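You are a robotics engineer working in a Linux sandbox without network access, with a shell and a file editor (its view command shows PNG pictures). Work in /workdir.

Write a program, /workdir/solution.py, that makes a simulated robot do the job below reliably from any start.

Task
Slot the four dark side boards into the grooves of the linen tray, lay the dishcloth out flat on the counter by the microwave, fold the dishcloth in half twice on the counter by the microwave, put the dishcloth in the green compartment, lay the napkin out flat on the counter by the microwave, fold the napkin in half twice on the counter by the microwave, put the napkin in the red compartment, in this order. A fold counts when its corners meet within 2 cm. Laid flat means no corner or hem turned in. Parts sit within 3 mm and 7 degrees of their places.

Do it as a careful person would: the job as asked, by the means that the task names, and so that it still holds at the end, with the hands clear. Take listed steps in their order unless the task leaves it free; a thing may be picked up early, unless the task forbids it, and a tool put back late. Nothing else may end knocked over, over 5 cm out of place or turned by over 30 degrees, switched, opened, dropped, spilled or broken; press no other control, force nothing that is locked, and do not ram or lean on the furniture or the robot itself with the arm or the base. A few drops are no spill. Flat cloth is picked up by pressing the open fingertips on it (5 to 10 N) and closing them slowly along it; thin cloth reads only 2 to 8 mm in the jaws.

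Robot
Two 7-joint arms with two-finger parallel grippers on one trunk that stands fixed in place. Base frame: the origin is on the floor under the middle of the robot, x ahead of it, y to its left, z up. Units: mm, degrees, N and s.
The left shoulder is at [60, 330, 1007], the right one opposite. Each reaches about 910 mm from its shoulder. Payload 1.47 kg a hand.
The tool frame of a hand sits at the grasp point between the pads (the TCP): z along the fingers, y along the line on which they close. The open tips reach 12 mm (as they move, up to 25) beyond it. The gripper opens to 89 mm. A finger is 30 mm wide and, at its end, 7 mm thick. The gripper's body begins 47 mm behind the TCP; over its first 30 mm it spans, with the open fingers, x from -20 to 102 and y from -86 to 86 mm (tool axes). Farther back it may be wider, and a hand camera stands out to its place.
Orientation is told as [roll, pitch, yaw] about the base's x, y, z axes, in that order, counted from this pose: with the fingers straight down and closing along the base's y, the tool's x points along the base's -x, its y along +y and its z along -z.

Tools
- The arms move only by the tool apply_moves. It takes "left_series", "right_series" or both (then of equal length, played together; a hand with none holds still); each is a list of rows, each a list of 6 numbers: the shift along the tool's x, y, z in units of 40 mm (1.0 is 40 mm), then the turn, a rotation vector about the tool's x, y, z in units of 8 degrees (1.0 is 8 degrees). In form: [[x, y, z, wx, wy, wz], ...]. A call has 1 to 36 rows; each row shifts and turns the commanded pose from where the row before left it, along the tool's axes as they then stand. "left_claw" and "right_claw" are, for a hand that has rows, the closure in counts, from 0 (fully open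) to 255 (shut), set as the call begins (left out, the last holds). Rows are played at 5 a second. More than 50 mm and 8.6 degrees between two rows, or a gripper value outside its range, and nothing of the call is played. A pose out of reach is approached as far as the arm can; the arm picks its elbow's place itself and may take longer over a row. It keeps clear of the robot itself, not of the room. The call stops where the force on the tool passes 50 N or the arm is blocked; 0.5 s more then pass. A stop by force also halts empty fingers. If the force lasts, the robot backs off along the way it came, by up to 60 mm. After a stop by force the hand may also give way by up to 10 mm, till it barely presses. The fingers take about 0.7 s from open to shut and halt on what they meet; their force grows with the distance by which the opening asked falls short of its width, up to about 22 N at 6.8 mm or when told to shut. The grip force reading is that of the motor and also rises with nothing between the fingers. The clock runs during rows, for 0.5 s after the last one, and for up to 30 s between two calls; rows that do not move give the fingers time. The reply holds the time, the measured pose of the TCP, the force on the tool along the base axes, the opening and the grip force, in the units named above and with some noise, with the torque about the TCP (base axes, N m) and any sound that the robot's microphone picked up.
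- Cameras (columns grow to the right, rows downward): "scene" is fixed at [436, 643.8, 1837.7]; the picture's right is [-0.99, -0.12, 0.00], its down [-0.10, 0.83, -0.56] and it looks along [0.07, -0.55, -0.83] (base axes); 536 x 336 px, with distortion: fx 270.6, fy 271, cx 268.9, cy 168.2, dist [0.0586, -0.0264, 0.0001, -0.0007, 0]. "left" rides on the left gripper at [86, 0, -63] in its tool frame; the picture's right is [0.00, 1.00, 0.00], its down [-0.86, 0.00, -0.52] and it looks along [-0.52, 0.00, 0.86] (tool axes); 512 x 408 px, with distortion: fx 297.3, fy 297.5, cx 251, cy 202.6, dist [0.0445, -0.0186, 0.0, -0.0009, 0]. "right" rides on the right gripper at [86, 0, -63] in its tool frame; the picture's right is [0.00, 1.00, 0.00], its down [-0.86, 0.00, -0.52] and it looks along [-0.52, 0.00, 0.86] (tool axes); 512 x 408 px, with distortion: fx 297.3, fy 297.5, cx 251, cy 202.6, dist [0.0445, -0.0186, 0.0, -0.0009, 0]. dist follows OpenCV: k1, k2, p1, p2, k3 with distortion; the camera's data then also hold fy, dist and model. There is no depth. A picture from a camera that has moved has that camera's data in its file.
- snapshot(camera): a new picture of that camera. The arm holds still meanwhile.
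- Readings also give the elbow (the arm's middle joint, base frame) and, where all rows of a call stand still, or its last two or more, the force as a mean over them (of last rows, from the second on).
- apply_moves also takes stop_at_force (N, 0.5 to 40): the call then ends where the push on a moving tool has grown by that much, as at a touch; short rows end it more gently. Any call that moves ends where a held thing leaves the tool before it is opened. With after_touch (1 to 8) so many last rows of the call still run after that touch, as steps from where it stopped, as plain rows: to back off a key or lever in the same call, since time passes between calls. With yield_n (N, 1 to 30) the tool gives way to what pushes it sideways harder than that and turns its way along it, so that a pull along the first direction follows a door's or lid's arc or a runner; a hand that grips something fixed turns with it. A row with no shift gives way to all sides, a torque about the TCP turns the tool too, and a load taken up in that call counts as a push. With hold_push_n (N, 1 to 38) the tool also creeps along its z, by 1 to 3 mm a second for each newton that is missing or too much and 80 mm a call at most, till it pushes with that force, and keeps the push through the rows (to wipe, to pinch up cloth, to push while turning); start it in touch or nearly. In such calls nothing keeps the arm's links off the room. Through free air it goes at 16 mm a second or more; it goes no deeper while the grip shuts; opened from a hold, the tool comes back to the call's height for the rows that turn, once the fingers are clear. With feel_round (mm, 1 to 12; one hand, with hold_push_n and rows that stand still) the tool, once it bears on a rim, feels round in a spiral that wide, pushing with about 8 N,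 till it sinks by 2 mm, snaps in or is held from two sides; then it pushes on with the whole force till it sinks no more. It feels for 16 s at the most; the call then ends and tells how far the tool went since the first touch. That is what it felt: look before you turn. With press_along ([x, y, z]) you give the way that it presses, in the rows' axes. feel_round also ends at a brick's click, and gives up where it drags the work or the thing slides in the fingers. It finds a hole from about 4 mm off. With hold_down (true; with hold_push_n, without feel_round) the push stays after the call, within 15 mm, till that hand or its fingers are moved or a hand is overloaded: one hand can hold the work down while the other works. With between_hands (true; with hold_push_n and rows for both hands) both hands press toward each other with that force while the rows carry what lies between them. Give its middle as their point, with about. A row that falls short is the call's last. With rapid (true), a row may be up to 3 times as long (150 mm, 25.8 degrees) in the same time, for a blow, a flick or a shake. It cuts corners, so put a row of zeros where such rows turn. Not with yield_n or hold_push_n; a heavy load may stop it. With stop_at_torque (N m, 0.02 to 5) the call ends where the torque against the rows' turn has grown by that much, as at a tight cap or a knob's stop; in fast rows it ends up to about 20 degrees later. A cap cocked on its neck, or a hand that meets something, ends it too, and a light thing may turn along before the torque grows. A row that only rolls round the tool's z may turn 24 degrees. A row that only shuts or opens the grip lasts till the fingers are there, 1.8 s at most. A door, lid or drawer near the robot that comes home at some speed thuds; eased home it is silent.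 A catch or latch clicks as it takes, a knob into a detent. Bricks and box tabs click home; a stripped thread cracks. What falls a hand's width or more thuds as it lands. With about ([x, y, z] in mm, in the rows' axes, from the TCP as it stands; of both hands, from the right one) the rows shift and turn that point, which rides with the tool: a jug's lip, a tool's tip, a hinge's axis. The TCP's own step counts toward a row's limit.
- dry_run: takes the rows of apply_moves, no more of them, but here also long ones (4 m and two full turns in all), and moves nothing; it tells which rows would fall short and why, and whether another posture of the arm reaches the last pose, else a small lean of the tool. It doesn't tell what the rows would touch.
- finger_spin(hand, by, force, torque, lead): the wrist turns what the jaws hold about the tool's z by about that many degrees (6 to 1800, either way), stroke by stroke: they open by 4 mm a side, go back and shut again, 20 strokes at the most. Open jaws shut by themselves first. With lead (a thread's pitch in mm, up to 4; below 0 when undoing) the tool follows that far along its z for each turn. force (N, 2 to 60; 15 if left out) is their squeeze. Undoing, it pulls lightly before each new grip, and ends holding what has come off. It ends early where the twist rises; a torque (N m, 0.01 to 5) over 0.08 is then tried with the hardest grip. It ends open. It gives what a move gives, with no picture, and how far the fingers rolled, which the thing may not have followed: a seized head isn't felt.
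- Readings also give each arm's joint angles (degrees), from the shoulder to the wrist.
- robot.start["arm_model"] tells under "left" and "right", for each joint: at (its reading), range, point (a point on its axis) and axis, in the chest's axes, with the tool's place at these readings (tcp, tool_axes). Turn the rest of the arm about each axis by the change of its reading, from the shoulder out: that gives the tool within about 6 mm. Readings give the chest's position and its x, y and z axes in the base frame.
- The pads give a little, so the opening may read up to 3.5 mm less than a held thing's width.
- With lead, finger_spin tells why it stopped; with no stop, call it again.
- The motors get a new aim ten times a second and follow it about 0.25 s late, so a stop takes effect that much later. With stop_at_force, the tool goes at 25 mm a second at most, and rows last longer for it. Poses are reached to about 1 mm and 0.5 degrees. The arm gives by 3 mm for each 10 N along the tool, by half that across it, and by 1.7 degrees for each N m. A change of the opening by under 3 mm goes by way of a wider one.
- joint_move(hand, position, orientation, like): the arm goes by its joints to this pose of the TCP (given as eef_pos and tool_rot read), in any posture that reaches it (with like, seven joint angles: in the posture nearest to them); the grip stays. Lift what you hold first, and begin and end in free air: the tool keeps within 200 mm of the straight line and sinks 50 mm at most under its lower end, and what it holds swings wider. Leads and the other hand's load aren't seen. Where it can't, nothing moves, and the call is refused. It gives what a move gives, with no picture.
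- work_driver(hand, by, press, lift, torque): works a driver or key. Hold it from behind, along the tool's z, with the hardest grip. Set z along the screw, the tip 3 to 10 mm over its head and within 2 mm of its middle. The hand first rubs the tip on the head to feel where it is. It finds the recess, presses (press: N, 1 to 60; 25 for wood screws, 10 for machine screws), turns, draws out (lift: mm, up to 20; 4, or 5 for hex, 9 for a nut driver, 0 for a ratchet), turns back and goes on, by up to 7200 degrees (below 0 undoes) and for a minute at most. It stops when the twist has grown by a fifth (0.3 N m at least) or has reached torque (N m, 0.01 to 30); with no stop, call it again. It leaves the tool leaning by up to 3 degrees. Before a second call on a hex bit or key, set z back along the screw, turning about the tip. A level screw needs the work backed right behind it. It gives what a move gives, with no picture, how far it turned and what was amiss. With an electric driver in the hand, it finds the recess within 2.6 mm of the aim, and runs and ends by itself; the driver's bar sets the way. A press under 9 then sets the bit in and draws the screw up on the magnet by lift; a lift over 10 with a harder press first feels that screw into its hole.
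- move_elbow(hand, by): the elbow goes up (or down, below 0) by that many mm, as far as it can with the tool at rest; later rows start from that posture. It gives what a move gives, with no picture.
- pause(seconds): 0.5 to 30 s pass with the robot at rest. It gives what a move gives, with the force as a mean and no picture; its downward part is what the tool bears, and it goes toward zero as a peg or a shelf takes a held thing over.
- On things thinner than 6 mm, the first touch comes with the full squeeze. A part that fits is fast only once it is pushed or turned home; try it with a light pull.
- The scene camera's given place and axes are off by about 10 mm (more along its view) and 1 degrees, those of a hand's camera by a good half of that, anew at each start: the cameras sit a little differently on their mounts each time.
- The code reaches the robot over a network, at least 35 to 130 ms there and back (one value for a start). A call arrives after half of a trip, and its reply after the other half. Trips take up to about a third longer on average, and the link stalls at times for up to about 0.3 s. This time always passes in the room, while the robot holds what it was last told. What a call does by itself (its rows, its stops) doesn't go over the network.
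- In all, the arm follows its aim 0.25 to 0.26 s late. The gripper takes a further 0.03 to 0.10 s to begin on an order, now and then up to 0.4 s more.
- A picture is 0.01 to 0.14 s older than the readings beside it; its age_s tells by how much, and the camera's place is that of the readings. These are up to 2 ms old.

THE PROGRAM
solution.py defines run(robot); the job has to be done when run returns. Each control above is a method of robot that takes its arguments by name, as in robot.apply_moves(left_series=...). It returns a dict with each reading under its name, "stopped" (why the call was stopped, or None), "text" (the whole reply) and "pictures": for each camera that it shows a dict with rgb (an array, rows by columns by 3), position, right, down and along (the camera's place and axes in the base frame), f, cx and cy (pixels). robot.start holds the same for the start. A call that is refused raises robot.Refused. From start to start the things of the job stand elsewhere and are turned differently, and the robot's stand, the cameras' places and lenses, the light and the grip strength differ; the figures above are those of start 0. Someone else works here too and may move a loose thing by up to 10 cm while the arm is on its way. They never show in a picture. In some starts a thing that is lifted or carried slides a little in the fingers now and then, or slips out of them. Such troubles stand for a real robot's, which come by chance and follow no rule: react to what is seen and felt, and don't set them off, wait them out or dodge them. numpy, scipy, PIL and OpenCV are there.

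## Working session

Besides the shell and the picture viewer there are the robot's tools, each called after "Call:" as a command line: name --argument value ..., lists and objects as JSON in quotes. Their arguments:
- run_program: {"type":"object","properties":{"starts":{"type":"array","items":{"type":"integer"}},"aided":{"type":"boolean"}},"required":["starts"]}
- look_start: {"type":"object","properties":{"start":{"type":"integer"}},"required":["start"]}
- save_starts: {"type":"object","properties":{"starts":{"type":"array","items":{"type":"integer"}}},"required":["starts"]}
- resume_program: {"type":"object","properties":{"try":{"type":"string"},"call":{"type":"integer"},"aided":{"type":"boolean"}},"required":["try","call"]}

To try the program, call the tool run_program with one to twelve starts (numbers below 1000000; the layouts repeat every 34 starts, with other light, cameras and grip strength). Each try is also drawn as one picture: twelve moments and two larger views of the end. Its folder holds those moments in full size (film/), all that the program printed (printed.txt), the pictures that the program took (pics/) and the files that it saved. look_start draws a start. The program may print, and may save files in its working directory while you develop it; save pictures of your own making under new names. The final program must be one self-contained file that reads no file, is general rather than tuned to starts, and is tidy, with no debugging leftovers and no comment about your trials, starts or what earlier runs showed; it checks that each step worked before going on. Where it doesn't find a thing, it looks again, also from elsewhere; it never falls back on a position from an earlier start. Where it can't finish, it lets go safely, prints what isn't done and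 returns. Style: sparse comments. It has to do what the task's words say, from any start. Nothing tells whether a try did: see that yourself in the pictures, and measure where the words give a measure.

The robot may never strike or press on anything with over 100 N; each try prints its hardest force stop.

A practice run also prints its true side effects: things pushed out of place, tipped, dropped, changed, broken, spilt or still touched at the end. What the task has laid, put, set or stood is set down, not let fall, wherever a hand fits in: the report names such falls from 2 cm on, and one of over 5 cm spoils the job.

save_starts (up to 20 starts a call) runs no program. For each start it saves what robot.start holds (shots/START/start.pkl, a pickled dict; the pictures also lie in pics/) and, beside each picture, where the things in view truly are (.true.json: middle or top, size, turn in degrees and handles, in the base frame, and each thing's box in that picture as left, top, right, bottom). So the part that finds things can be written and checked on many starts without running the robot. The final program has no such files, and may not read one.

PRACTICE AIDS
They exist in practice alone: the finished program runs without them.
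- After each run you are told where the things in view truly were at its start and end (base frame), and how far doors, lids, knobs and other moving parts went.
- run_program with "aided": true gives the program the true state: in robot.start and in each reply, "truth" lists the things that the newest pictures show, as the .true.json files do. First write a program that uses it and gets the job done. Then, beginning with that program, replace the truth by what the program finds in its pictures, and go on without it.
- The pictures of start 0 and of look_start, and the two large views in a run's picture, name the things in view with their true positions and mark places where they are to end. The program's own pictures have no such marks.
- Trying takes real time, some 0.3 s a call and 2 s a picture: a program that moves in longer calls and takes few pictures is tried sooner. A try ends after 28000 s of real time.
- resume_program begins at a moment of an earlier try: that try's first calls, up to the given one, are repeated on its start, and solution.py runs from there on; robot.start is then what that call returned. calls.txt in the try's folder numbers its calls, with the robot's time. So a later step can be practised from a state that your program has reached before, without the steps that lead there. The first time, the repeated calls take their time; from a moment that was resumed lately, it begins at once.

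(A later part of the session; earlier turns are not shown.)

```bash
cd /workdir && cat parts/h_fingers.py
```

```text
def shortening(gape):
    """How far the fingertips draw back as they open."""
    return 0.00236 * np.maximum(gape - 16, 0) ** 2


class Pinch:
    """A hand's hold on cloth: where the pads meet, the way they close, and how far the hand follows meanwhile."""

    def __init__(self, hand, xy, way, gape, sweep=0.0):
        self.hand, self.xy, self.way, self.gape, self.sweep = hand, xy, way, gape, sweep
        self.yaw = None

    @classmethod
    def of_hem(cls, hand, tip, way, across):
        """Beside the point tip; way is square to the hem and across runs along it."""
        return cls(hand, tip + BITE * way + 9 * across, way, BITE + 11, BITE / 2 + 5)

    def raised(self, rise):
        return pose(self.xy, rise, self.yaw)


class Line:
    """A line of the cloth that both hands hold; at each of its ends, the cloth lies toward that end's body."""

    def __init__(self, pinches, ends, bodies, length=None):
        self.pinches, self.ends, self.bodies = pinches, ends, bodies
        self.length = length or np.linalg.norm(ends[0] - ends[1])
        self.sense = np.sign(cross(bodies[0] + bodies[1], ends[0] - ends[1]))

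    def left(self, way):
        return self.sense * heading(bearing(way) + 90)

    def twist(self, body, way):
        """How far a hand turns till its end lies toward way, without the arms crossing."""
        swing = nearest(bearing(self.left(way)), 90) - nearest(bearing(self.ends[0] - self.ends[1]), 90)
        return nearest(bearing(way) - bearing(body), swing)

    def lifted(self, stages):
        return {p.hand: [shifted(p.raised(rise), along * body) for along, rise in stages]
                for p, body in zip(self.pinches, self.bodies)}

    def swung(self, base, way, low, high):
        """Waypoints that turn the line about its middle on the way to base, so that it stays taut."""
        start, end = self.lifted([(0, low)]), self.paths(base, way, [(0, high)])
        chords = [(p["left"][0] - p["right"][0])[:2] for p in (start, end)]
        paths = {hand: np.linspace(start[hand][0], end[hand][0], 5) for hand in HANDS}
        turned = heading(np.linspace(*(nearest(bearing(chord), 90) for chord in chords), 5)).T
        bulge = turned * np.linspace(*np.linalg.norm(chords, axis=1), 5)[:, None] - np.linspace(*chords, 5)
        for hand in HANDS:
            paths[hand][:, :2] += SIDE[hand] * bulge / 2
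        return paths

    def paths(self, base, way, stages):
        """Waypoints for stages, each the hands' distance from base toward way and their rise."""
        paths = {}
        for p, end, body in zip(self.pinches, self.ends, self.bodies):
            twist = self.twist(body, way)
            aside = (self.length / 2 - abs(cross(body, p.xy - end))) * SIDE[p.hand] * self.left(way)
            paths[p.hand] = [pose(base + (along + (p.xy - end) @ body) * way + aside, rise, p.yaw + twist) for along, rise in stages]
        return paths


class Clamp:
    """Both hands' flat hold on the ends of a hem: for each, how deep it is and how far from the left end."""

    CANT = 45.0

    def __init__(self, depths, insets):
        self.depths, self.insets = depths, insets

    @staticmethod
    def tips(hand, xy, rise, way, lean, cant=CANT, gape=0):
        """The pads' plane leans toward way, the wrist is canted outward in it, and the lower pad's corner is at xy."""
        square = pose(xy, rise, bearing(way) + 90 * SIDE[hand], lean * way)
        frame = axes(square) @ Rotation.from_euler("y", cant, degrees=True).as_matrix()
        middle = square[:3] + frame @ [15, -SIDE[hand] * gape / 2, shortening(gape)]
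        return pose_of(middle - [0, 0, 15 * frame[2, 0]], frame, square[3])

    def paths(self, corner, way, stages):
        """Waypoints for stages, each a shift toward way, a rise and a lean."""
        left = heading(bearing(way) + 90)
        return {hand: [self.tips(hand, corner + (self.depths[hand] + along) * way - self.insets[hand] * left, rise, way, lean)
                       for along, rise, lean in stages] for hand in HANDS}


class Fingers:
    """Works on cloth with poses that give the fingertips' place and their rise over the counter."""

    HULL = np.array([(x, y * share, z) for share in (-1, -0.5, 0, 0.5, 1) for x, y, z in
                     [(-20, 80, -47), (20, 80, -47), (-20, 80, -77), (20, 80, -77), (60, 25, -47), (102, 25, -47),
                      (105, 25, -77), (-40, 40, -105), (-42, 42, -140), (-45, 45, -180), (-15, 40, 0), (15, 40, 0)]])

    def __init__(self, place):
        self.place, self.arms = place, place.arms

    def tcp(self, hand, tips, way=None):
        p = upright = shifted(tips, z=self.place.counter + TIP)
        for _ in range(3):
            p = np.r_[upright[:4], self.arms.reaching(hand, np.r_[p[:4], tips[4:]], way, 60)[4:]]
            frame = axes(p)
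            p = shifted(p, -TIP * frame[:2, 2], 15 * abs(frame[2, 0]) - TIP * (1 + frame[2, 2]))
        return p

    def straddling(self, pinch):
        """The open fingertips' pose, level on both sides of the hem; None if the hand can't get there."""
        hand, tray = pinch.hand, self.place.tray
        tips = shifted(pinch.raised(0), -pinch.sweep * pinch.way)
        p = self.tcp(hand, tips, heading(nearest(pinch.yaw, bearing(self.arms.outward(hand, tips)), 180)))
        hull = p[:3] + self.HULL @ axes(p).T
        room = hull[:, 2] - self.place.counter - BOARD_TOP * (np.abs(tray.local(hull[:, :2])) < TRAY_HALF + 6).all(1)
        return np.r_[tips[:4], p[4:]] if room.min() > 6 and self.arms.span(hand, p) < ARM_SPAN + 3 else None

    def wind(self, pinch, goal, twist):
        """Choose the wrist's turn so that it can twist on the way to goal; returns how awkward that is."""
        strains, square = {}, bearing(pinch.way)
        for skew, turns in itertools.product((0, 20, -20), np.arange(-630, 631, 180)):
            pinch.way, pinch.yaw = heading(square + skew), square + skew + turns
            ends = SIDE[pinch.hand] * np.array([pinch.yaw + turn - bearing(self.arms.outward(pinch.hand, xy))
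                                                for turn, xy in ((0, pinch.xy), (twist, goal))])
            start = self.straddling(pinch) if np.abs(ends - 180).max() < 168 else None
            strains[skew, turns] = (np.inf if start is None else
                                    abs(ends.mean() - 205) + 8 * np.linalg.norm(start[4:]) + 7 * abs(skew))
        skew, turns = min(strains, key=strains.get)
        pinch.way, pinch.yaw = heading(square + skew), square + skew + turns
        return strains[skew, turns]

    def easiest(self, pinches, goal, twist):
        strains = [self.wind(pinch, goal, twist) for pinch in pinches]
        return pinches[np.argmin(strains)] if min(strains) < np.inf else None

    def can_lay(self, line, base, way):
        return all(self.wind(p, base + 115 * SIDE[p.hand] * line.left(way), line.twist(body, way)) < np.inf
                   for p, body in zip(line.pinches, line.bodies))

    def move(self, paths, **options):
        paths = {hand: [self.tcp(hand, p) for p in np.atleast_2d(path)] for hand, path in paths.items()}
        stopped = self.arms.move(paths, **options)
        if stopped:
            raise Mishap(stopped)

    def carry(self, paths, step=20, turn=8, **options):
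        self.move(paths, step=step, turn=turn, **options)
        if not all(map(self.holds, paths)):
            raise Mishap("the cloth slipped out")

    def pinch(self, pinches, press=10):
        """Press both fingertips down, and sweep the cloth up to the inner one with the outer one."""
        arms = self.arms
        for p in pinches:
            outer = p.xy - (p.sweep + p.gape / 2) * p.way
            p.xy = p.xy + p.way * next((d for d in range(30) if self.place.inland(outer + d * p.way) > 4), 0)
        starts = {p.hand: self.straddling(p) for p in pinches}
        if any(p is None for p in starts.values()):
            raise Mishap("out of reach")
        gapes = np.linspace(pinches[0].gape, 0, 5)
        shortened = shortening(gapes)
        self.move({hand: [shifted(p, z=110), shifted(p, z=25)] for hand, p in starts.items()},
                  step=[90, 35], grip=gapes[0], rest=1)
        arms.aim.update({hand: arms.measured(hand) for hand in starts})
        self.move({hand: shifted(p, z=-shortened[0] - 2) for hand, p in starts.items()}, step=8)
        for gape, growth in zip(gapes[1:], -np.diff(shortened)):
            for _ in range(6 if gape == gapes[1] else 2 if gape > 20 else 0):
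                tilts = {p.hand: 1.2 * self.rocks(p) for p in pinches}
                if not any(tilts.values()) and min(arms.force(hand)[2] for hand in starts) > 0.65 * press:
                    break
                arms.move({p.hand: self.bearing_down(p, press, 0, tilts[p.hand]) for p in pinches})
            arms.move({p.hand: shifted(self.bearing_down(p, press, p.sweep / 5, 0), z=growth) for p in pinches}, grip=gape)
        for hand in starts: say(arms, hand, "shut")  #D
        if not all(map(self.holds, starts)):
            raise Mishap("the pinch came up empty")

    def rocks(self, pinch):
        """Whether the inner fingertip bears nearly all of the push."""
        arms, hand = self.arms, pinch.hand
        force = arms.force(hand)
        moment = 1000 * np.array(arms.reading[hand + "_moment"]) - np.cross(TIP * axes(arms.aim[hand])[:, 2], force)
        return force[2] > 3 and cross(moment, pinch.way) > 0.22 * force[2] * (arms.width(hand) + 7)

    def bearing_down(self, pinch, press, sweep, tilt):
        """The hand's next pose: nearer to the wanted push, and with the outer fingertip tilted down."""
        aim = self.arms.aim[pinch.hand]
        rise = (0.25 if sweep else 0.5) * (self.arms.force(pinch.hand)[2] - press) - 0.2 * tilt
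        place = aim[:3] + np.r_[(sweep - np.radians(tilt) * TIP) * pinch.way, rise]
        return pose_of(place, lean_matrix(tilt * pinch.way) @ axes(aim), aim[3])

    def scoop(self, corner, way, overhangs, insets):
        """From both sides, slide a finger under a hem that overhangs the counter's edge, turn it up, and shut on it."""
        left = heading(bearing(way) + 90)

        def go(gape, *stages, **options):
            """A stage is a shift ahead and aside, a rise, a lean, and both hands' cants."""
            self.move({hand: [Clamp.tips(hand, corner + ahead * way + (aside * SIDE[hand] - insets[hand]) * left,
                                         rise, way, lean, cants[index], gape) for ahead, aside, rise, lean, cants in stages]
                       for index, hand in enumerate(HANDS)}, grip=gape, **options)

        flat, steep = (65, 58), (Clamp.CANT, Clamp.CANT)
        go(70, (0, 110, 170, 10, (45, 20)), (0, 80, 70, 25, (65, 36)), (-12, 50, 0, 70, flat), (-4, 42, -32, 70, flat),
           (-4, 0, -32, 70, flat), step=[70, 45, 30, 17, 14], turn=16)
        watch(self, "under")  #D
        go(70, (-6, 0, -22, 70, flat), (-12, 0, -12, 70, flat), (-11, 0, -4, 70, flat), (-3, 0, -3, 66, flat),
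           (-2, 0, 1, 50, (65, 53)), step=7, turn=10)
        watch(self, "raised")  #D
        go(44, (-2, 0, 2, 30, (65, 45)), (-2, 0, 2, 30, steep), step=8, turn=10)
        for gape in (26, 12, 0):
            go(gape, (-2, 0, 2, 30, steep))
        watch(self, "shut")  #D
        if not all(map(self.holds, HANDS)):
            go(30, (-12, 0, -3, 26, steep), (-20, 30, 25, 22, steep), (-20, 50, 120, 10, steep), step=30)
            raise Mishap("the hem was missed")
        return Clamp({hand: overhangs[hand] - 3 for hand in HANDS}, insets)

    def pat(self, corner, out):
        """Pat the cloth down with the left fingertips, step by step outward to its corner."""
        yaw = nearest(bearing(out) + 90, 190, 180)
        self.move({"left": [pose(corner - 60 * out, rise, yaw) for rise in (70, 16)]}, step=[70, 20], grip=0, rest=1)
        self.arms.aim["left"] = self.arms.measured("left")
        path = [pose(corner + (along + ahead) * out, rise, yaw)
                for along in range(-60, 0, 8) for ahead, rise in ((0, 16), (0, 0), (0, 0), (3, 16))]
        self.move({"left": path + [shifted(path[-1], z=54)]}, step=30)

    def splay(self, corner, out):
        """Hold the cloth down with one left fingertip, and open the other outward over its corner."""
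        arms = self.arms
        tips = pose(corner - 66 * out, 0, nearest(bearing(out) + 90, 190, 180), 2.5 * out)
        self.move({"left": [shifted(tips, z=rise) for rise in (70, 16)]}, step=[70, 20], grip=8, rest=1)
        arms.aim["left"] = arms.measured("left")
        self.move({"left": tips}, step=8)
        for gape in range(19, 75, 11):
            rise = 0.25 * (arms.force("left")[2] - 8) + shortening(gape - 11) - shortening(gape)
            arms.move({"left": shifted(arms.aim["left"], 5.5 * out, rise)}, grip=gape)
        arms.move({"left": shifted(arms.aim["left"], z=75)}, step=30)

    def holds(self, hand):
        return 1 < self.arms.width(hand) < 25

    def let_go(self, hands, opening=OPEN):
        arms = self.arms
        arms.grip(hands, opening, rest=1)
        arms.move({hand: [shifted(arms.aim[hand], z=z) for z in (30, 110)] for hand in hands}, step=[15, 45])
```

```bash
cd /workdir && cat parts/i_linen.py
```

```text
class Linen:
    """Flattens, folds and stows one cloth on the counter to the left of the tray."""

    def __init__(self, place, colour):
        self.place, self.arms, self.colour = place, place.arms, colour
        self.fingers = Fingers(place)
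        self.table = place.table
        self.middle = self.table.place(170, 0)
        self.ahead, self.left = heading(self.table.yaw), heading(self.table.yaw + 90)
        self.grid = level_grid(self.table.xy, self.table.yaw, np.arange(-75.0, 545), np.arange(-255.0, 285))
        self.tried, self.laid, self.areas, self.neighbours = [], [], [], []
        self.side = CLOTH_SIDES[colour]
        self.lane = max(self.table.local(self.arms.shoulder["left"][:2])[1] - 35, -35)
        self.folds, self.smoothings, self.turned = 0, 0, []

    def outlines(self, view, colour):
        return cloth_outlines(view, colour, self.grid, self.place.counter + 2)

    def see(self):
        for x, y in ((120, self.lane - 35) if self.folds else (225, 0), (355, 55), (185, -85), (185, 125), (335, -85)):
            view = self.place.overlook(self.table.place(x, y))
            outline = next(iter(self.outlines(view, self.colour)), None)
            if outline and outline.whole:
                self.neighbours = [patch for other in CLOTH_SIDES.keys() - {self.colour} for patch in self.outlines(view, other)]
                note(self, outline)  #D
                return outline
        raise Failure("it was not found")

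    def spot(self, x, y):
        """A corner of the square where the cloth is to lie; x and y are signs."""
        return self.middle + CLOTH_SIDE / 2 * (x * self.ahead + y * self.left)

    def open_out(self, outline):
        """Do the most promising of the moves that the outline allows."""
        self.areas.append(outline.area / CLOTH_SIDE ** 2)
        self.recall(outline)
        options = sorted(self.options(outline), key=lambda option: -option[0])
        self.turned, self.smoothings = [], 0
        for worth, action, details in options:
            did(action.__name__, worth, details)  #D
            before = self.tried
            self.tried = before[-4:] + [corner.xy for corner in details if isinstance(corner, Corner)]
            if action(*details):
                return
            self.tried = before
        raise Failure("it lies out of reach")

    def recall(self, outline):
        """Trust the corners that still lie where a hand laid them, however they look now."""
        laid, self.laid = self.laid, []
        for xy, score in laid:
            corner = min(outline.corners, key=lambda corner: np.linalg.norm(corner.xy - xy))
            if np.linalg.norm(corner.xy - xy) < 40:
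                corner.score = max(corner.score, 0.7 * score)
                self.laid.append((corner.xy, 0.7 * score))
        outline.corners.sort(key=lambda corner: -corner.score)

    def options(self, outline):
        def fresh(corner):
            repeats = sum(np.linalg.norm(corner.xy - xy) < 15 for xy in self.tried)
            crowded = any(patch.depth(corner.xy) > -25 for patch in self.neighbours)
            return (corner.score + 0.05) * 0.3 ** (repeats + 2 * crowded)

        doubled = self.stuck(4) and self.areas[-1] < 0.6 or any(outline.oblong(self.side / 2, self.side / n) for n in (1, 2))
        pair = [outline.corner_at(*where) for where in self.turned]
        if pair and all(pair):
            yield 9, self.spread, (*pair, -1)
        for corner in outline.corners:
            out = unit(corner.xy - outline.centre) - 0.7 * corner.inward + (self.middle - outline.centre) / 150
            x, y = np.sign(out @ self.ahead - 0.6), np.sign(out @ self.left)
            gain = (self.spot(x, y) - corner.xy) @ unit(x * self.ahead + y * self.left)
            gain = np.clip((gain * (1.5 - min(*corner.runs, 70) / 70) - 20) / 60, 0, 1)
            yield (0.3 if self.stuck(1) else 0.6) * fresh(corner) * gain, self.drag, (corner, x, y)
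            yield 0.02 * fresh(corner), self.drag, (corner, -y, x)
            if doubled:
                yield 3 + fresh(corner), self.shake_out, (corner,)
        for right, left in itertools.permutations(outline.corners[:7], 2):
            chord = left.xy - right.xy
            if not (175 < np.linalg.norm(chord) < self.side + 15 and -3 < bearing(chord) - self.table.yaw < 165):
                continue
            hems = outline.hem(left, right), outline.hem(right, left)
            body = hems[0] - hems[1] if max(hems) > 0.3 else cross(right.inward + left.inward, chord)
            exposed = np.clip(min(left.runs + right.runs) / 40, 0.3, 1)
            worth = min(fresh(left), fresh(right)) * exposed * outline.adjacent(left, right) * (1 + 0.3 * max(hems))
            yield worth * (0.35 if body > 0 else 1.5), self.spread, (left, right, np.sign(body))

    def stuck(self, moves):
        """Whether so many moves have opened the cloth no further."""
        return len(self.areas) > moves and max(self.areas[-moves:]) < max(self.areas[:-moves]) + 0.03

    def drag(self, corner, x, y):
        """Draw one corner low over the counter to its place."""
        out = unit(x * self.ahead + y * self.left)
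        twist = np.clip(nearest(bearing(-out) - bearing(corner.inward), 0), -130, 130)
        goal = self.spot(x, y) - 36 * out
        pinch = self.fingers.easiest([Pinch.of_hem("left", corner.xy, *corner.hems(sense)) for sense in (1, -1)], goal, twist)
        if not pinch:
            return False
        self.fingers.pinch([pinch], 9)
        start, end = pinch.raised(0), pose(goal, 16, pinch.yaw + twist)
        rise = min(55, np.linalg.norm(goal - pinch.xy) / 4)
        self.fingers.carry({"left": [shifted(0.8 * start + 0.2 * end, z=rise), shifted(end, -20 * out, rise / 5), end]}, 30, 14)
        self.fingers.let_go(["left"])
        self.laid.append((self.spot(x, y), corner.score))
        return True

    def shake_out(self, corner):
        """Lift the top layer alone till the rest falls open, and trail it down again."""
        over, goal = self.table.place(60, 30), self.spot(0.9, -0.6)
        pinch = self.fingers.easiest([Pinch("left", corner.xy + 42 * corner.inward, corner.hems(sense)[0], 36)
                                      for sense in (1, -1)], goal, 0)
        if not pinch:
            return False
        self.fingers.pinch([pinch], 5)
        stages = [(pinch.xy, 120), (over, 370), (0.7 * over + 0.3 * goal, 240), (goal, 16)]
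        self.fingers.carry({"left": [pose(xy, rise, pinch.yaw) for xy, rise in stages]}, 30)
        self.fingers.let_go(["left"])
        self.areas = []
        return True

    def spread(self, left, right, sign):
        """Hold one side taut, and draw the cloth in over the counter's edge; a near side is only turned to the right."""
        base, way = (self.table.place(140, 15), heading(self.table.yaw + 108)) if sign > 0 else (self.middle, -self.ahead)
        corners = dict(zip(HANDS, (left, right)))
        bodies = [corner.hems(sign * SIDE[hand])[1] for hand, corner in corners.items()]
        for flips in itertools.product((sign, -sign), repeat=2):
            pinches = [Pinch.of_hem(hand, corners[hand].xy, *corners[hand].hems(flip * SIDE[hand]))
                       for hand, flip in zip(HANDS, flips)]
            line = Line(pinches, [left.xy, right.xy], bodies, self.side + 4)
            if line.sense == sign and self.fingers.can_lay(line, base, way):
                break
        else:
            return False
        if flips != (sign, sign): log("NOTE flips", *flips)  #D
        self.fingers.pinch(line.pinches, 8)
        if sign > 0:
            self.fingers.carry(line.swung(base - 20 * self.ahead, way, 80, 260), 30, 12)
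            self.fingers.carry(line.paths(base, way, [(-59, 120), (-136, 14)]), 25)
        else:
            self.fingers.carry(line.swung(base + 111 * way, way, 80, 290), 30, 12)
            self.fingers.carry(line.paths(base, way, [(196, 285), (196, 280), (196, 210), (81, 180), (-69, 95), (-136, 14)]),
                               [25, 2, 20, 25, 25, 20])
        self.fingers.let_go(HANDS, 26)
        ends = {hand: base - 136 * way + self.side / 2 * SIDE[hand] * line.left(way) for hand in HANDS}
        self.laid = [(ends[hand], corners[hand].score) for hand in HANDS]
        self.turned = [(ends[hand], SIDE[hand] * line.left(way), -way) for hand in HANDS if sign > 0]
        return True

    def smooth(self, outline):
        """Flatten the far corners, where the pinches left their ridges, and any corner that is drawn in."""
        self.smoothings += 1
        done = False
        for corner in outline.full_corners() if self.smoothings < 4 else ():
            x, y = np.sign(self.table.local(corner) - self.table.local(outline.centre))
            ridged = x > 0 and self.smoothings == 1
            if ridged or outline.depth(corner) < -9:
                out = unit(x * self.ahead + (2.2 if ridged else 1) * y * self.left)
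                did("iron", outline.depth(corner), [corner, bearing(out)])  #D
                (self.fingers.splay if _S.get("splay") else self.fingers.pat)(corner - 5 * ridged * self.ahead, out)
                done = True
        return done

    def first_fold(self, outline):
        """Pinch up the middles of the side hems, let both halves hang, and trail them down together."""
        near, far = outline.end(self.ahead), outline.end(-self.ahead)[::-1]
        ends = [outline.nearest(a + (self.side / 2 - 4) * unit(b - a)) for a, b in zip(near, far)]
        across = unit(ends[0] - ends[1])
        body, way = heading(bearing(across) - 90), -self.left
        line = Line([Pinch(hand, end - 18 * SIDE[hand] * across, body, 40) for hand, end in zip(HANDS, ends)], ends, [body] * 2)
        log("  ends", np.array(ends))  #D
        centre = self.table.place(line.length / 2 - 16, self.lane - 75)
        if abs(nearest(bearing(body) - self.table.yaw, 0)) > 25 or not self.fingers.can_lay(line, centre, way):
            return False
        self.fingers.pinch(line.pinches, 8)
        self.fingers.carry(line.lifted([(0, 60), (0, 165)]), 25)
        self.fingers.carry(line.swung(centre - 160 * way, way, 165, 165), 25, 12)
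        self.fingers.carry(line.paths(centre, way, [(-160, 157), (-145, 140), (-45, 112), (5, 80), (40, 40), (55, 15)]),
                           [2] + [18] * 5)
        self.fingers.let_go(HANDS, 45)
        self.part()
        self.folds = 1
        return True

    def press_crease(self, outline):
        """Lay the standing crease over at both ends, which draws the top layer level with the lower one."""
        x, y = self.table.local(outline.points).T
        paths = {}
        for hand, station in (("left", x.max() - 22), ("right", max(x.min() + 22, 17))):
            crease = y[np.abs(x - station) < 10].min()
            paths[hand] = [pose(self.table.place(station, crease + aside), rise, self.table.yaw + 180 * SIDE[hand])
                           for aside, rise in ((16, 170), (16, 70), (16, 14), (6, 11), (-2, 6), (-5, -0.5))]
        self.fingers.move({"left": paths["left"][0]}, grip=0)
        self.fingers.move(paths, step=[90, 50, 20, 5, 5, 3], grip=0, rest=2)
        for hand in HANDS: say(self.arms, hand, "crease")  #D
        self.fingers.move({hand: shifted(path[-1], z=100) for hand, path in paths.items()}, step=35)
        self.part()

    def part(self):
        arms = self.arms
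        across = unit((arms.aim["left"] - arms.aim["right"])[:2])
        arms.move({hand: shifted(arms.aim[hand], 50 * SIDE[hand] * across, 40) for hand in HANDS})
        arms.move({"right": self.place.rest_pose("right")})

    def take_hem(self, outline):
        """Push the folded cloth out over the edge, and grip all layers at both ends of its near hem."""
        for pushes in range(4):
            x, y = self.table.local(outline.points).T
            hem = y[x < max(x.min(), 0) + 25]
            insets = {"left": 18, "right": max(np.ptp(hem) - 14, 122)}
            overhangs = {}
            for hand, inset in insets.items():
                spine = x[np.abs(hem.max() - inset - y) < 15]
                unseen = self.side / self.folds - 5 * self.folds - spine.max() if spine.min() < -5 else -99
                overhangs[hand] = max(1 - spine.min(), min(unseen, 12 - spine.min()))
                log("  hem", hand, float(hem.max()), float(inset), float(1 - spine.min()), float(unseen))  #D
            if min(overhangs.values()) > (13 if self.folds == 1 else OVERHANG - 7) or pushes == 3:
                overhangs = {hand: np.clip(length, 13, 38) for hand, length in overhangs.items()}
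                return self.fingers.scoop(self.table.place(0, hem.max()), self.ahead, overhangs, insets)
            self.push_out(outline, OVERHANG - np.mean(list(overhangs.values())))
            outline = self.see()

    def push_out(self, outline, distance):
        back = np.mean(outline.end(-self.ahead), axis=0)
        start, end = (pose(back + along * self.ahead, 3 - shortening(OPEN), self.table.yaw + 180) for along in (27, 14 - distance))
        self.fingers.move({"left": [shifted(start, z=70), start, end, shifted(end, 8 * self.ahead), shifted(end, 15 * self.ahead, 80)]},
                          step=[70, 20, 8, 8, 30], grip=OPEN)

    def second_fold(self, clamp):
        """Draw the strip's lower half in over the edge, and bring the held end back over it."""
        corner, way = self.table.place(32, self.lane), self.ahead
        stages = [(-110, 120, 15), (-165, 225, 0), (-165, 220, 0), (-125, 135, 0), (-20, 95, -6),
                  (self.side - 100, 110, -6), (75, 75, -4)]
        self.fingers.carry(clamp.paths(corner, way, stages), [25, 25, 2, 20, 20, 20, 18], rest=1)
        watch(self.fingers, "trailed")  #D
        patches = self.outlines(self.arms.look("left"), self.colour)
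        if patches:
            points = np.concatenate([patch.points for patch in patches])
            left, right = (bounding_corner(points, -way, side * self.left) for side in (1, -1))
            mid(self, "l", left, left - corner); mid(self, "r", right, right - corner); tile(self, patches, [left, right]); keep(self, "mid")  #D
            if np.linalg.norm(left - corner) < 50:
                corner = left
                if abs((left - right) @ way) < 30:
                    way = heading(bearing(left - right) - 90)
        self.fingers.carry(clamp.paths(corner + 2 * self.left, way, [(38, 46, 27), (4, 18, 36)]), 15, rest=1)
        self.unclamp(way)
        self.folds = 2

    def unclamp(self, way):
        arms = self.arms
        watch(self.fingers, "laid")  #D
        arms.grip(HANDS, 26)
        arms.move({hand: [shifted(arms.aim[hand], -back * way, up) for back, up in ((20, 10), (25, 35), (0, 120))]
                   for hand in HANDS}, step=[8, 12, 40])
        self.part()

    def stow(self, clamp):
        """Carry the folded cloth by all four hems, and trail it down into its compartment."""
        arms, tray = self.arms, self.place.tray
        way = heading(tray.yaw)
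        corner = tray.mark(self.colour) - 66 * way + (self.side / 4 - 2) * heading(tray.yaw + 90)
        self.fingers.carry(clamp.paths(arms.aim["left"][:2] + clamp.insets["left"] * self.left, self.ahead, [(40, 190, 0)]))
        stages = np.array([(40, 215, 0), (105, 160, 0), (105, 152, 0), (105, 110, 6), (80, 96, 12), (35, 62, 18), (5, 34, 20)])
        self.fingers.carry(clamp.paths(corner, way, stages + (0, TRAY_FLOOR, 0)), [25, 20, 2] + [15] * 4)
        self.unclamp(way)

    def recover(self):
        """Lay down whatever is still held, and clear the hands."""
        arms = self.arms
        arms.aim = {hand: arms.measured(hand) for hand in HANDS}
        holding = [hand for hand in HANDS if self.fingers.holds(hand) and arms.aim[hand][2] > self.place.counter + 75]
        idle = [hand for hand in HANDS if hand not in holding and arms.aim[hand][2] < self.place.counter + 200]
        if idle:
            self.fingers.let_go(idle, 70)
        if len(holding) == 1:
            arms.move({OTHER[holding[0]]: self.place.rest_pose(OTHER[holding[0]])}, step=45)
        if holding:
            shift = self.spot(-0.6, -0.2) - np.mean([arms.aim[hand][:2] for hand in holding], axis=0)
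            arms.move({hand: [pose(arms.aim[hand][:2] + shift + along * self.ahead, self.place.counter + rise, arms.aim[hand][3], arms.aim[hand][4:])
                              for along, rise in ((60, 220), (0, 50))] for hand in holding}, step=25)
            self.fingers.let_go(holding, 70)
        self.part()

    def put_away(self):
        for _ in range(20):
            outline = self.see()
            if self.folds and not outline.oblong(self.side / 2, self.side / self.folds):
                self.folds, self.areas = 0, []
            try:
                if self.folds == 2:
                    self.place.relocate_tray("right", 1)
                    self.stow(self.take_hem(outline))
                    return
                if self.folds == 1:
                    self.press_crease(outline)
                    self.second_fold(self.take_hem(self.see()))
                elif not (outline.square(self.side, 26) and self.smooth(outline)
                          or outline.square(self.side, 15) and self.first_fold(outline)):
                    self.open_out(outline)
            except Mishap as mishap:
                log("MISHAP", mishap)  #D
                self.recover()
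        raise Failure("it could not be laid flat and folded")
```

```bash
cd /workdir && cat parts/d_clothsee.py parts/e_counter.py parts/f_survey.py
```

```text
def disc(radius):
    return cv2.getStructuringElement(cv2.MORPH_ELLIPSE, (2 * radius + 1, 2 * radius + 1))


def cross(a, b):
    return a[..., 0] * b[..., 1] - a[..., 1] * b[..., 0]


def bounding_corner(points, out, aside):
    """Where the outermost hems meet at the corner that lies toward out and aside."""
    near = points[np.linalg.norm(points - points[np.argmax(points @ (out + aside / 2))], axis=1) < 22]
    return (near @ out).max() * out + (near @ aside).max() * aside


class Corner:
    """A point of a cloth's outline, with the hems that leave it and how much it looks like a true corner."""

    def __init__(self, outline, index):
        self.index = index
        lines, self.runs = [], []
        for way in (1, -1):
            hem = outline[(index + way * np.arange(5, 400)) % len(outline)]
            middle = hem[:22].mean(0)
            along = np.linalg.svd(hem[:22] - middle)[2][0]
            along *= np.sign(along @ (middle - outline[index]))
            stray = np.abs(cross(along, hem - middle)) - 0.1 * np.arange(len(hem))
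            lines.append((middle, along))
            self.runs.append(5 + np.argmax(stray > 1.5))
        (a, self.ahead), (b, self.behind) = lines
        self.angle = (bearing(self.behind) - bearing(self.ahead)) % 360
        self.inward = heading(bearing(self.ahead) + self.angle / 2)
        slant = cross(self.ahead, self.behind)
        self.xy = a + self.ahead * cross(b - a, self.behind) / slant if slant > 0.5 else outline[index]
        self.blunt = np.linalg.norm(outline - self.xy, axis=1).min()
        self.score = (np.exp(-((self.angle - 88) / 22) ** 2 - (self.blunt / 5) ** 2)
                      * np.sqrt(np.prod(np.minimum(self.runs, 70)) / 70 ** 2))

    def hems(self, sense):
        """The way of its hem that runs counter-clockwise (sense 1) or clockwise, and the way from that hem inward."""
        along = bearing(self.inward) - sense * np.clip(self.angle / 2, 25, 45)
        return heading(along), heading(along + 90 * sense)


class Outline:
    """A cloth's silhouette on the counter, counter-clockwise in steps of about a millimetre."""

    def __init__(self, points, whole):
        self.points, self.whole = points, whole
        self.polygon = points.astype(np.float32)
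        moments = cv2.moments(self.polygon)
        self.area = moments["m00"]
        self.centre = np.array([moments["m10"], moments["m01"]]) / self.area
        ahead, behind = np.roll(points, -16, 0) - points, np.roll(points, 16, 0) - points
        angle = (bearing(behind.T) - bearing(ahead.T)) % 360
        tips = np.flatnonzero((angle < 150) & (angle == ndimage.minimum_filter1d(angle, 25, mode="wrap")))
        self.corners = sorted((Corner(points, i) for i in tips), key=lambda corner: -corner.score)

    def hem(self, first, second):
        """How much the outline from one corner to the next looks like one whole side of the cloth."""
        count = (second.index - first.index) % len(self.points)
        steps = np.diff(np.roll(self.points, -first.index, 0)[5:max(count - 5, 40):12], axis=0)
        kink = np.abs(nearest(np.diff(bearing(steps.T)), 0)).max()
        return np.exp(-((count - CLOTH_SIDE + 14) / 30) ** 2 - (kink / 60) ** 4)

    def adjacent(self, first, second):
        """How likely two corners are to share a side: the circle on a diagonal would hold the whole cloth."""
        squares = sum(((self.points - corner.xy) ** 2).sum(1) for corner in (first, second))
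        if squares.max() > 2 * CLOTH_SIDE ** 2:
            return 1.0
        spans = [np.linalg.norm(third.xy - corner.xy) for corner in (first, second)
                 for third in self.corners if third.score > 0.3 and third not in (first, second)]
        return np.interp(max(spans) / np.linalg.norm(first.xy - second.xy), (0.9, 1.1), (0.12, 0.8)) if spans else 0.45

    def corner_at(self, xy, out, aside):
        """The corner that was laid at xy with its hems square to out and aside; None if it doesn't show."""
        corner = min(self.corners, key=lambda corner: np.linalg.norm(self.points[corner.index] - xy))
        near = self.points[np.linalg.norm(self.points - self.points[corner.index], axis=1) < 22]
        if np.linalg.norm(self.points[corner.index] - xy) > 35:
            return None
        corner.xy, corner.inward, corner.angle = bounding_corner(near, out, aside), -unit(out + aside), 90
        return corner

    def frame(self):
        """The corners of the smallest rectangle around it, counter-clockwise."""
        box = cv2.boxPoints(cv2.minAreaRect(self.polygon)).astype(float)
        return box[np.argsort(bearing((box - self.centre).T))]

    def tips(self, body=(1, 0)):
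        """The outermost point toward each corner of its frame, beginning with the side opposite body."""
        box = self.frame()
        box = np.roll(box, -np.argmin((box + np.roll(box, -1, 0)) @ body), 0)
        ways = [unit(box[i] - box[i - 1]) + unit(box[i] - box[i - 3]) for i in range(4)]
        return np.array([self.points[np.argmax(self.points @ way)] for way in ways])

    def end(self, body):
        """The left and the right corner of the side opposite body."""
        tips = self.tips(body)
        way = unit(tips[2] + tips[3] - tips[0] - tips[1])
        return [bounding_corner(self.points, -way, heading(bearing(way) + turn)) for turn in (90, -90)]

    def full_corners(self):
        """Where the corners would be if each side ran on as straight as its middle."""
        tips, lines = self.tips(), []
        for a, b in zip(np.roll(tips, 1, 0), tips):
            middle = self.points[np.linalg.norm(self.points - self.nearest((a + b) / 2), axis=1) < 75]
            lines.append((middle.mean(0), np.linalg.svd(middle - middle.mean(0), full_matrices=False)[2][0]))
        return [a + u * cross(b - a, v) / cross(u, v) for (a, u), (b, v) in zip(lines, lines[1:] + lines[:1])]

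    def square(self, side, slack):
        """Whether it is the open cloth, with no corner or hem drawn in by more than slack."""
        tips = self.tips()
        diagonals = np.linalg.norm(tips[:2] - tips[2:], axis=1) / np.sqrt(2)
        if min(np.sqrt(self.area), *diagonals + 8) < side - 8 - slack:
            return False
        dent = max(cv2.pointPolygonTest(tips.astype(np.float32), tuple(point), True) for point in self.points)
        if slack > 20: log("  flat?", round(np.sqrt(self.area)), diagonals.round(), "dent", round(dent), [round(-self.depth(c)) for c in self.full_corners()])  #D
        return dent < 8 + slack and min(map(self.depth, self.full_corners())) > -slack

    def oblong(self, width, length):
        """Whether it is about that rectangle, of whose length some may hang out of sight."""
        sides = np.sort(cv2.minAreaRect(self.polygon)[1])
        if self.area > 0.8 * sides.prod(): log("  folded?", sides.round(), self.area / sides.prod())  #D
        return self.area > 0.85 * sides.prod() and any(
            abs(a - width) < 25 and -50 < b - length < 25 for a, b in (sides, sides[::-1]))

    def nearest(self, xy):
        return self.points[np.argmin(np.linalg.norm(self.points - xy, axis=1))]

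    def depth(self, xy):
        return cv2.pointPolygonTest(self.polygon, (float(xy[0]), float(xy[1])), True)


def cloth_dye(view, colour):
    """Positive where the picture has the cloth's colour."""
    red, blue = view.tints()
    dye = np.minimum(-0.2 - red, -0.08 - blue) if colour == "green" else np.minimum(red - 0.5, blue + 0.25)
    dye[view.rgb.max(2) < 30] = -1
    return dye


def cloth_outlines(view, colour, grid, z):
    """Patches of the cloth's colour with its white stripes filled in, the largest first."""
    mask = (view.sample(cloth_dye(view, colour), grid, z, -1) > 0).astype(np.uint8)
    mask = cv2.morphologyEx(cv2.morphologyEx(mask, cv2.MORPH_OPEN, disc(1)), cv2.MORPH_CLOSE, disc(9))
    outlines = []
    for contour in cv2.findContours(mask, cv2.RETR_EXTERNAL, cv2.CHAIN_APPROX_NONE)[0]:
        if cv2.contourArea(contour) < 2000:
            continue
        points = ndimage.gaussian_filter1d(grid[contour[:, 0, 1], contour[:, 0, 0]], 1, axis=0, mode="wrap")
        if cross(points, np.roll(points, -1, 0)).sum() < 0:
            points = points[::-1]
        walked = np.r_[0, np.cumsum(np.linalg.norm(np.diff(points, axis=0), axis=1))]
        points = np.array([np.interp(np.arange(walked[-1]), walked, axis) for axis in points.T]).T
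        pixels = view.project(np.c_[points, np.full(len(points), z)])
        outlines.append(Outline(points, (pixels > 3).all() and (pixels < np.array(view.rgb.shape[1::-1]) - 4).all()))
    return sorted(outlines, key=lambda outline: -outline.area)


def counter_edge(view, z, origin, yaw, depths, stations):
    """A point and the inward bearing of the straight edge where the light counter begins, going toward yaw."""
    light = np.log(view.rgb.astype(np.float32).mean(2) + 10)
    cloth = np.maximum(cloth_dye(view, "green"), cloth_dye(view, "red")) > 0
    light[cv2.dilate(cv2.erode(cloth.astype(np.uint8), disc(1)), disc(6)) > 0] = np.nan
    edges = []
    for turn in yaw + np.arange(-15.0, 15.1):
        strip = view.sample(light, level_grid(origin, turn, depths, stations), z, np.nan)
        step = np.nan_to_num(np.tanh(2 * (strip[4:] - strip[:-4]))).mean(1)
        edges.append((step.max(), origin + depths[step.argmax() + 2] * heading(turn), turn))
    strength, point, turn = max(edges, key=lambda edge: edge[0])
    log("  edge", float(strength), point, turn)  #D
    return (point, turn) if strength > 0.2 else None


class Workplace:
    """The arms, and what has been measured of the tray and the counter."""

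    def __init__(self, robot):
        self.arms = Arms(robot)
        self.tray = None
        self.counter = None
        self.table = None
        self.left_edge = None

    def rest_pose(self, hand):
        shoulder = self.arms.shoulder[hand]
        return pose(shoulder[:2] + [400, 60 * SIDE[hand]], shoulder[2] + 170, 180 * SIDE[hand])

    def survey(self):
        """Find the tray, and calibrate each hand's camera on its marks."""
        arms = self.arms
        for camera in ("scene", "left", "right"):
            marks = locate_marks(View(arms.robot.start["pictures"][camera]))
            if marks is not None:
                self.tray = Tray.from_marks(marks)
        arms.move({hand: self.rest_pose(hand) for hand in HANDS})
        if self.tray is None:
            self.tray = Tray.from_marks(self.search_tray("right"))
        self.calibrate("left")
        floor = self.tray.z
        arms.move({"left": self.rest_pose("left")})
        self.calibrate("right")
        self.counter = (floor + self.tray.z) / 2 - TRAY_FLOOR

    def search_tray(self, hand):
        arms = self.arms
        for x, y in itertools.product((450, 520), (180, 300, 60)):
            place = arms.shoulder[hand] + [x, -y * SIDE[hand], 260]
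            arms.move({hand: arms.reaching(hand, pose(place, place[2], 180 * SIDE[hand], (20, 0)))})
            marks = locate_marks(arms.look(hand))
            if marks is not None:
                return marks
        raise Failure("the linen tray was not found")

    def calibrate(self, hand):
        arms = self.arms
        stations = [(400, 180, 30, 0.0, -0.2), (330, 100, 15, 0.0, 0.05), (330, 150, 10, 0.3, -0.2),
                    (200, 180, 25, 0.0, -0.05), (320, 200, 0, -0.3, -0.25), (330, 255, 15, 0.0, 0.05)]
        for _ in range(3):
            sightings = []
            for distance, yaw, lean, right, down in stations:
                middle = np.r_[self.tray.xy, self.tray.z]
                lean = lean * arms.outward(hand, middle)
                arms.move({hand: arms.viewpoint(hand, middle, distance, yaw * SIDE[hand], lean, right, down)}, rest=1)
                sightings += self.tray.sightings(arms.look(hand))
            if len(sightings) >= 8:
                tray, mount, misfit = fit_tray(sightings, self.tray, np.zeros(6), True)
                log("calib", hand, len(sightings), tray.xy, tray.z, tray.yaw, mount, misfit)  #D
                if misfit < 0.5:
                    self.tray, arms.mount[hand] = tray, mount
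                    return
            self.tray = Tray.from_marks(self.search_tray(hand))
        raise Failure("the %s camera could not be calibrated" % hand)

    def relocate_tray(self, hand, bare_marks=2):
        arms, tray = self.arms, self.tray
        for shift in (0, 0, 40, -40):
            target = np.r_[tray.place(0, shift), tray.z]
            above = arms.viewpoint(hand, target, 260, 180 * SIDE[hand] + tray.yaw, 20 * heading(tray.yaw))
            arms.move({hand: above}, step=45, turn=14, rest=1)
            sightings = tray.sightings(arms.look(hand))
            if len(sightings) >= bare_marks:
                self.tray = fit_tray(sightings, tray, arms.mount[hand], False)[0]
                log("tray", self.tray.xy, self.tray.yaw)  #D
                return
            tray = Tray.from_marks(self.search_tray(hand))
            tray.z = self.tray.z
        raise Failure("the linen tray was lost")

    def overlook(self, xy):
        """A picture of the counter around xy, with the right hand out of the way."""
        above = self.arms.viewpoint("left", np.r_[xy, self.counter], 470, 180, (22, 0))
        self.arms.move({"left": above, "right": self.rest_pose("right")}, grip=OPEN, rest=1)
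        for hand in HANDS:
            self.arms.untwist(hand)
        return self.arms.look("left")

    def find_table(self):
        """The frame of the free counter: on its front edge, midway between the tray and its left edge."""
        tray = self.tray
        for x, y in ((80, 420), (0, 500), (-40, 350)):
            view = self.overlook(tray.place(x, y))
            front = counter_edge(view, self.counter, tray.place(0, y), tray.yaw,
                                 np.arange(-300.0, -20), np.arange(-150.0, 150, 2))
            side = front and counter_edge(view, self.counter, front[0], front[1] - 90,
                                          np.arange(y - 800.0, y - 500), np.arange(60.0, 260, 2))
            if side:
                left = heading(front[1] + 90)
                self.left_edge = ((side[0] - tray.xy) @ left - TRAY_HALF[1]) / 2 + 9
                self.table = Frame(*(side[0] - self.left_edge * left), self.counter, front[1])
                return
        raise Failure("the counter's edges were not found")

    def inland(self, xy):
        """How far a place is from the counter's nearest edge."""
        x, y = self.table.local(xy)
        return min(x, self.left_edge - y)

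    def tray_offset(self, view):
        """How far the marks in this picture lie from where they are expected; None if unseen."""
        gaps = []
        for _, colour, outline in self.tray.sightings(view):
            rim = view.on_level(outline, self.tray.z) - self.tray.mark(colour)
            gaps.append(np.linalg.lstsq(np.c_[2 * rim, np.ones(len(rim))], (rim ** 2).sum(1), rcond=None)[0][:2])
        return np.mean(gaps, axis=0) if gaps else None
```

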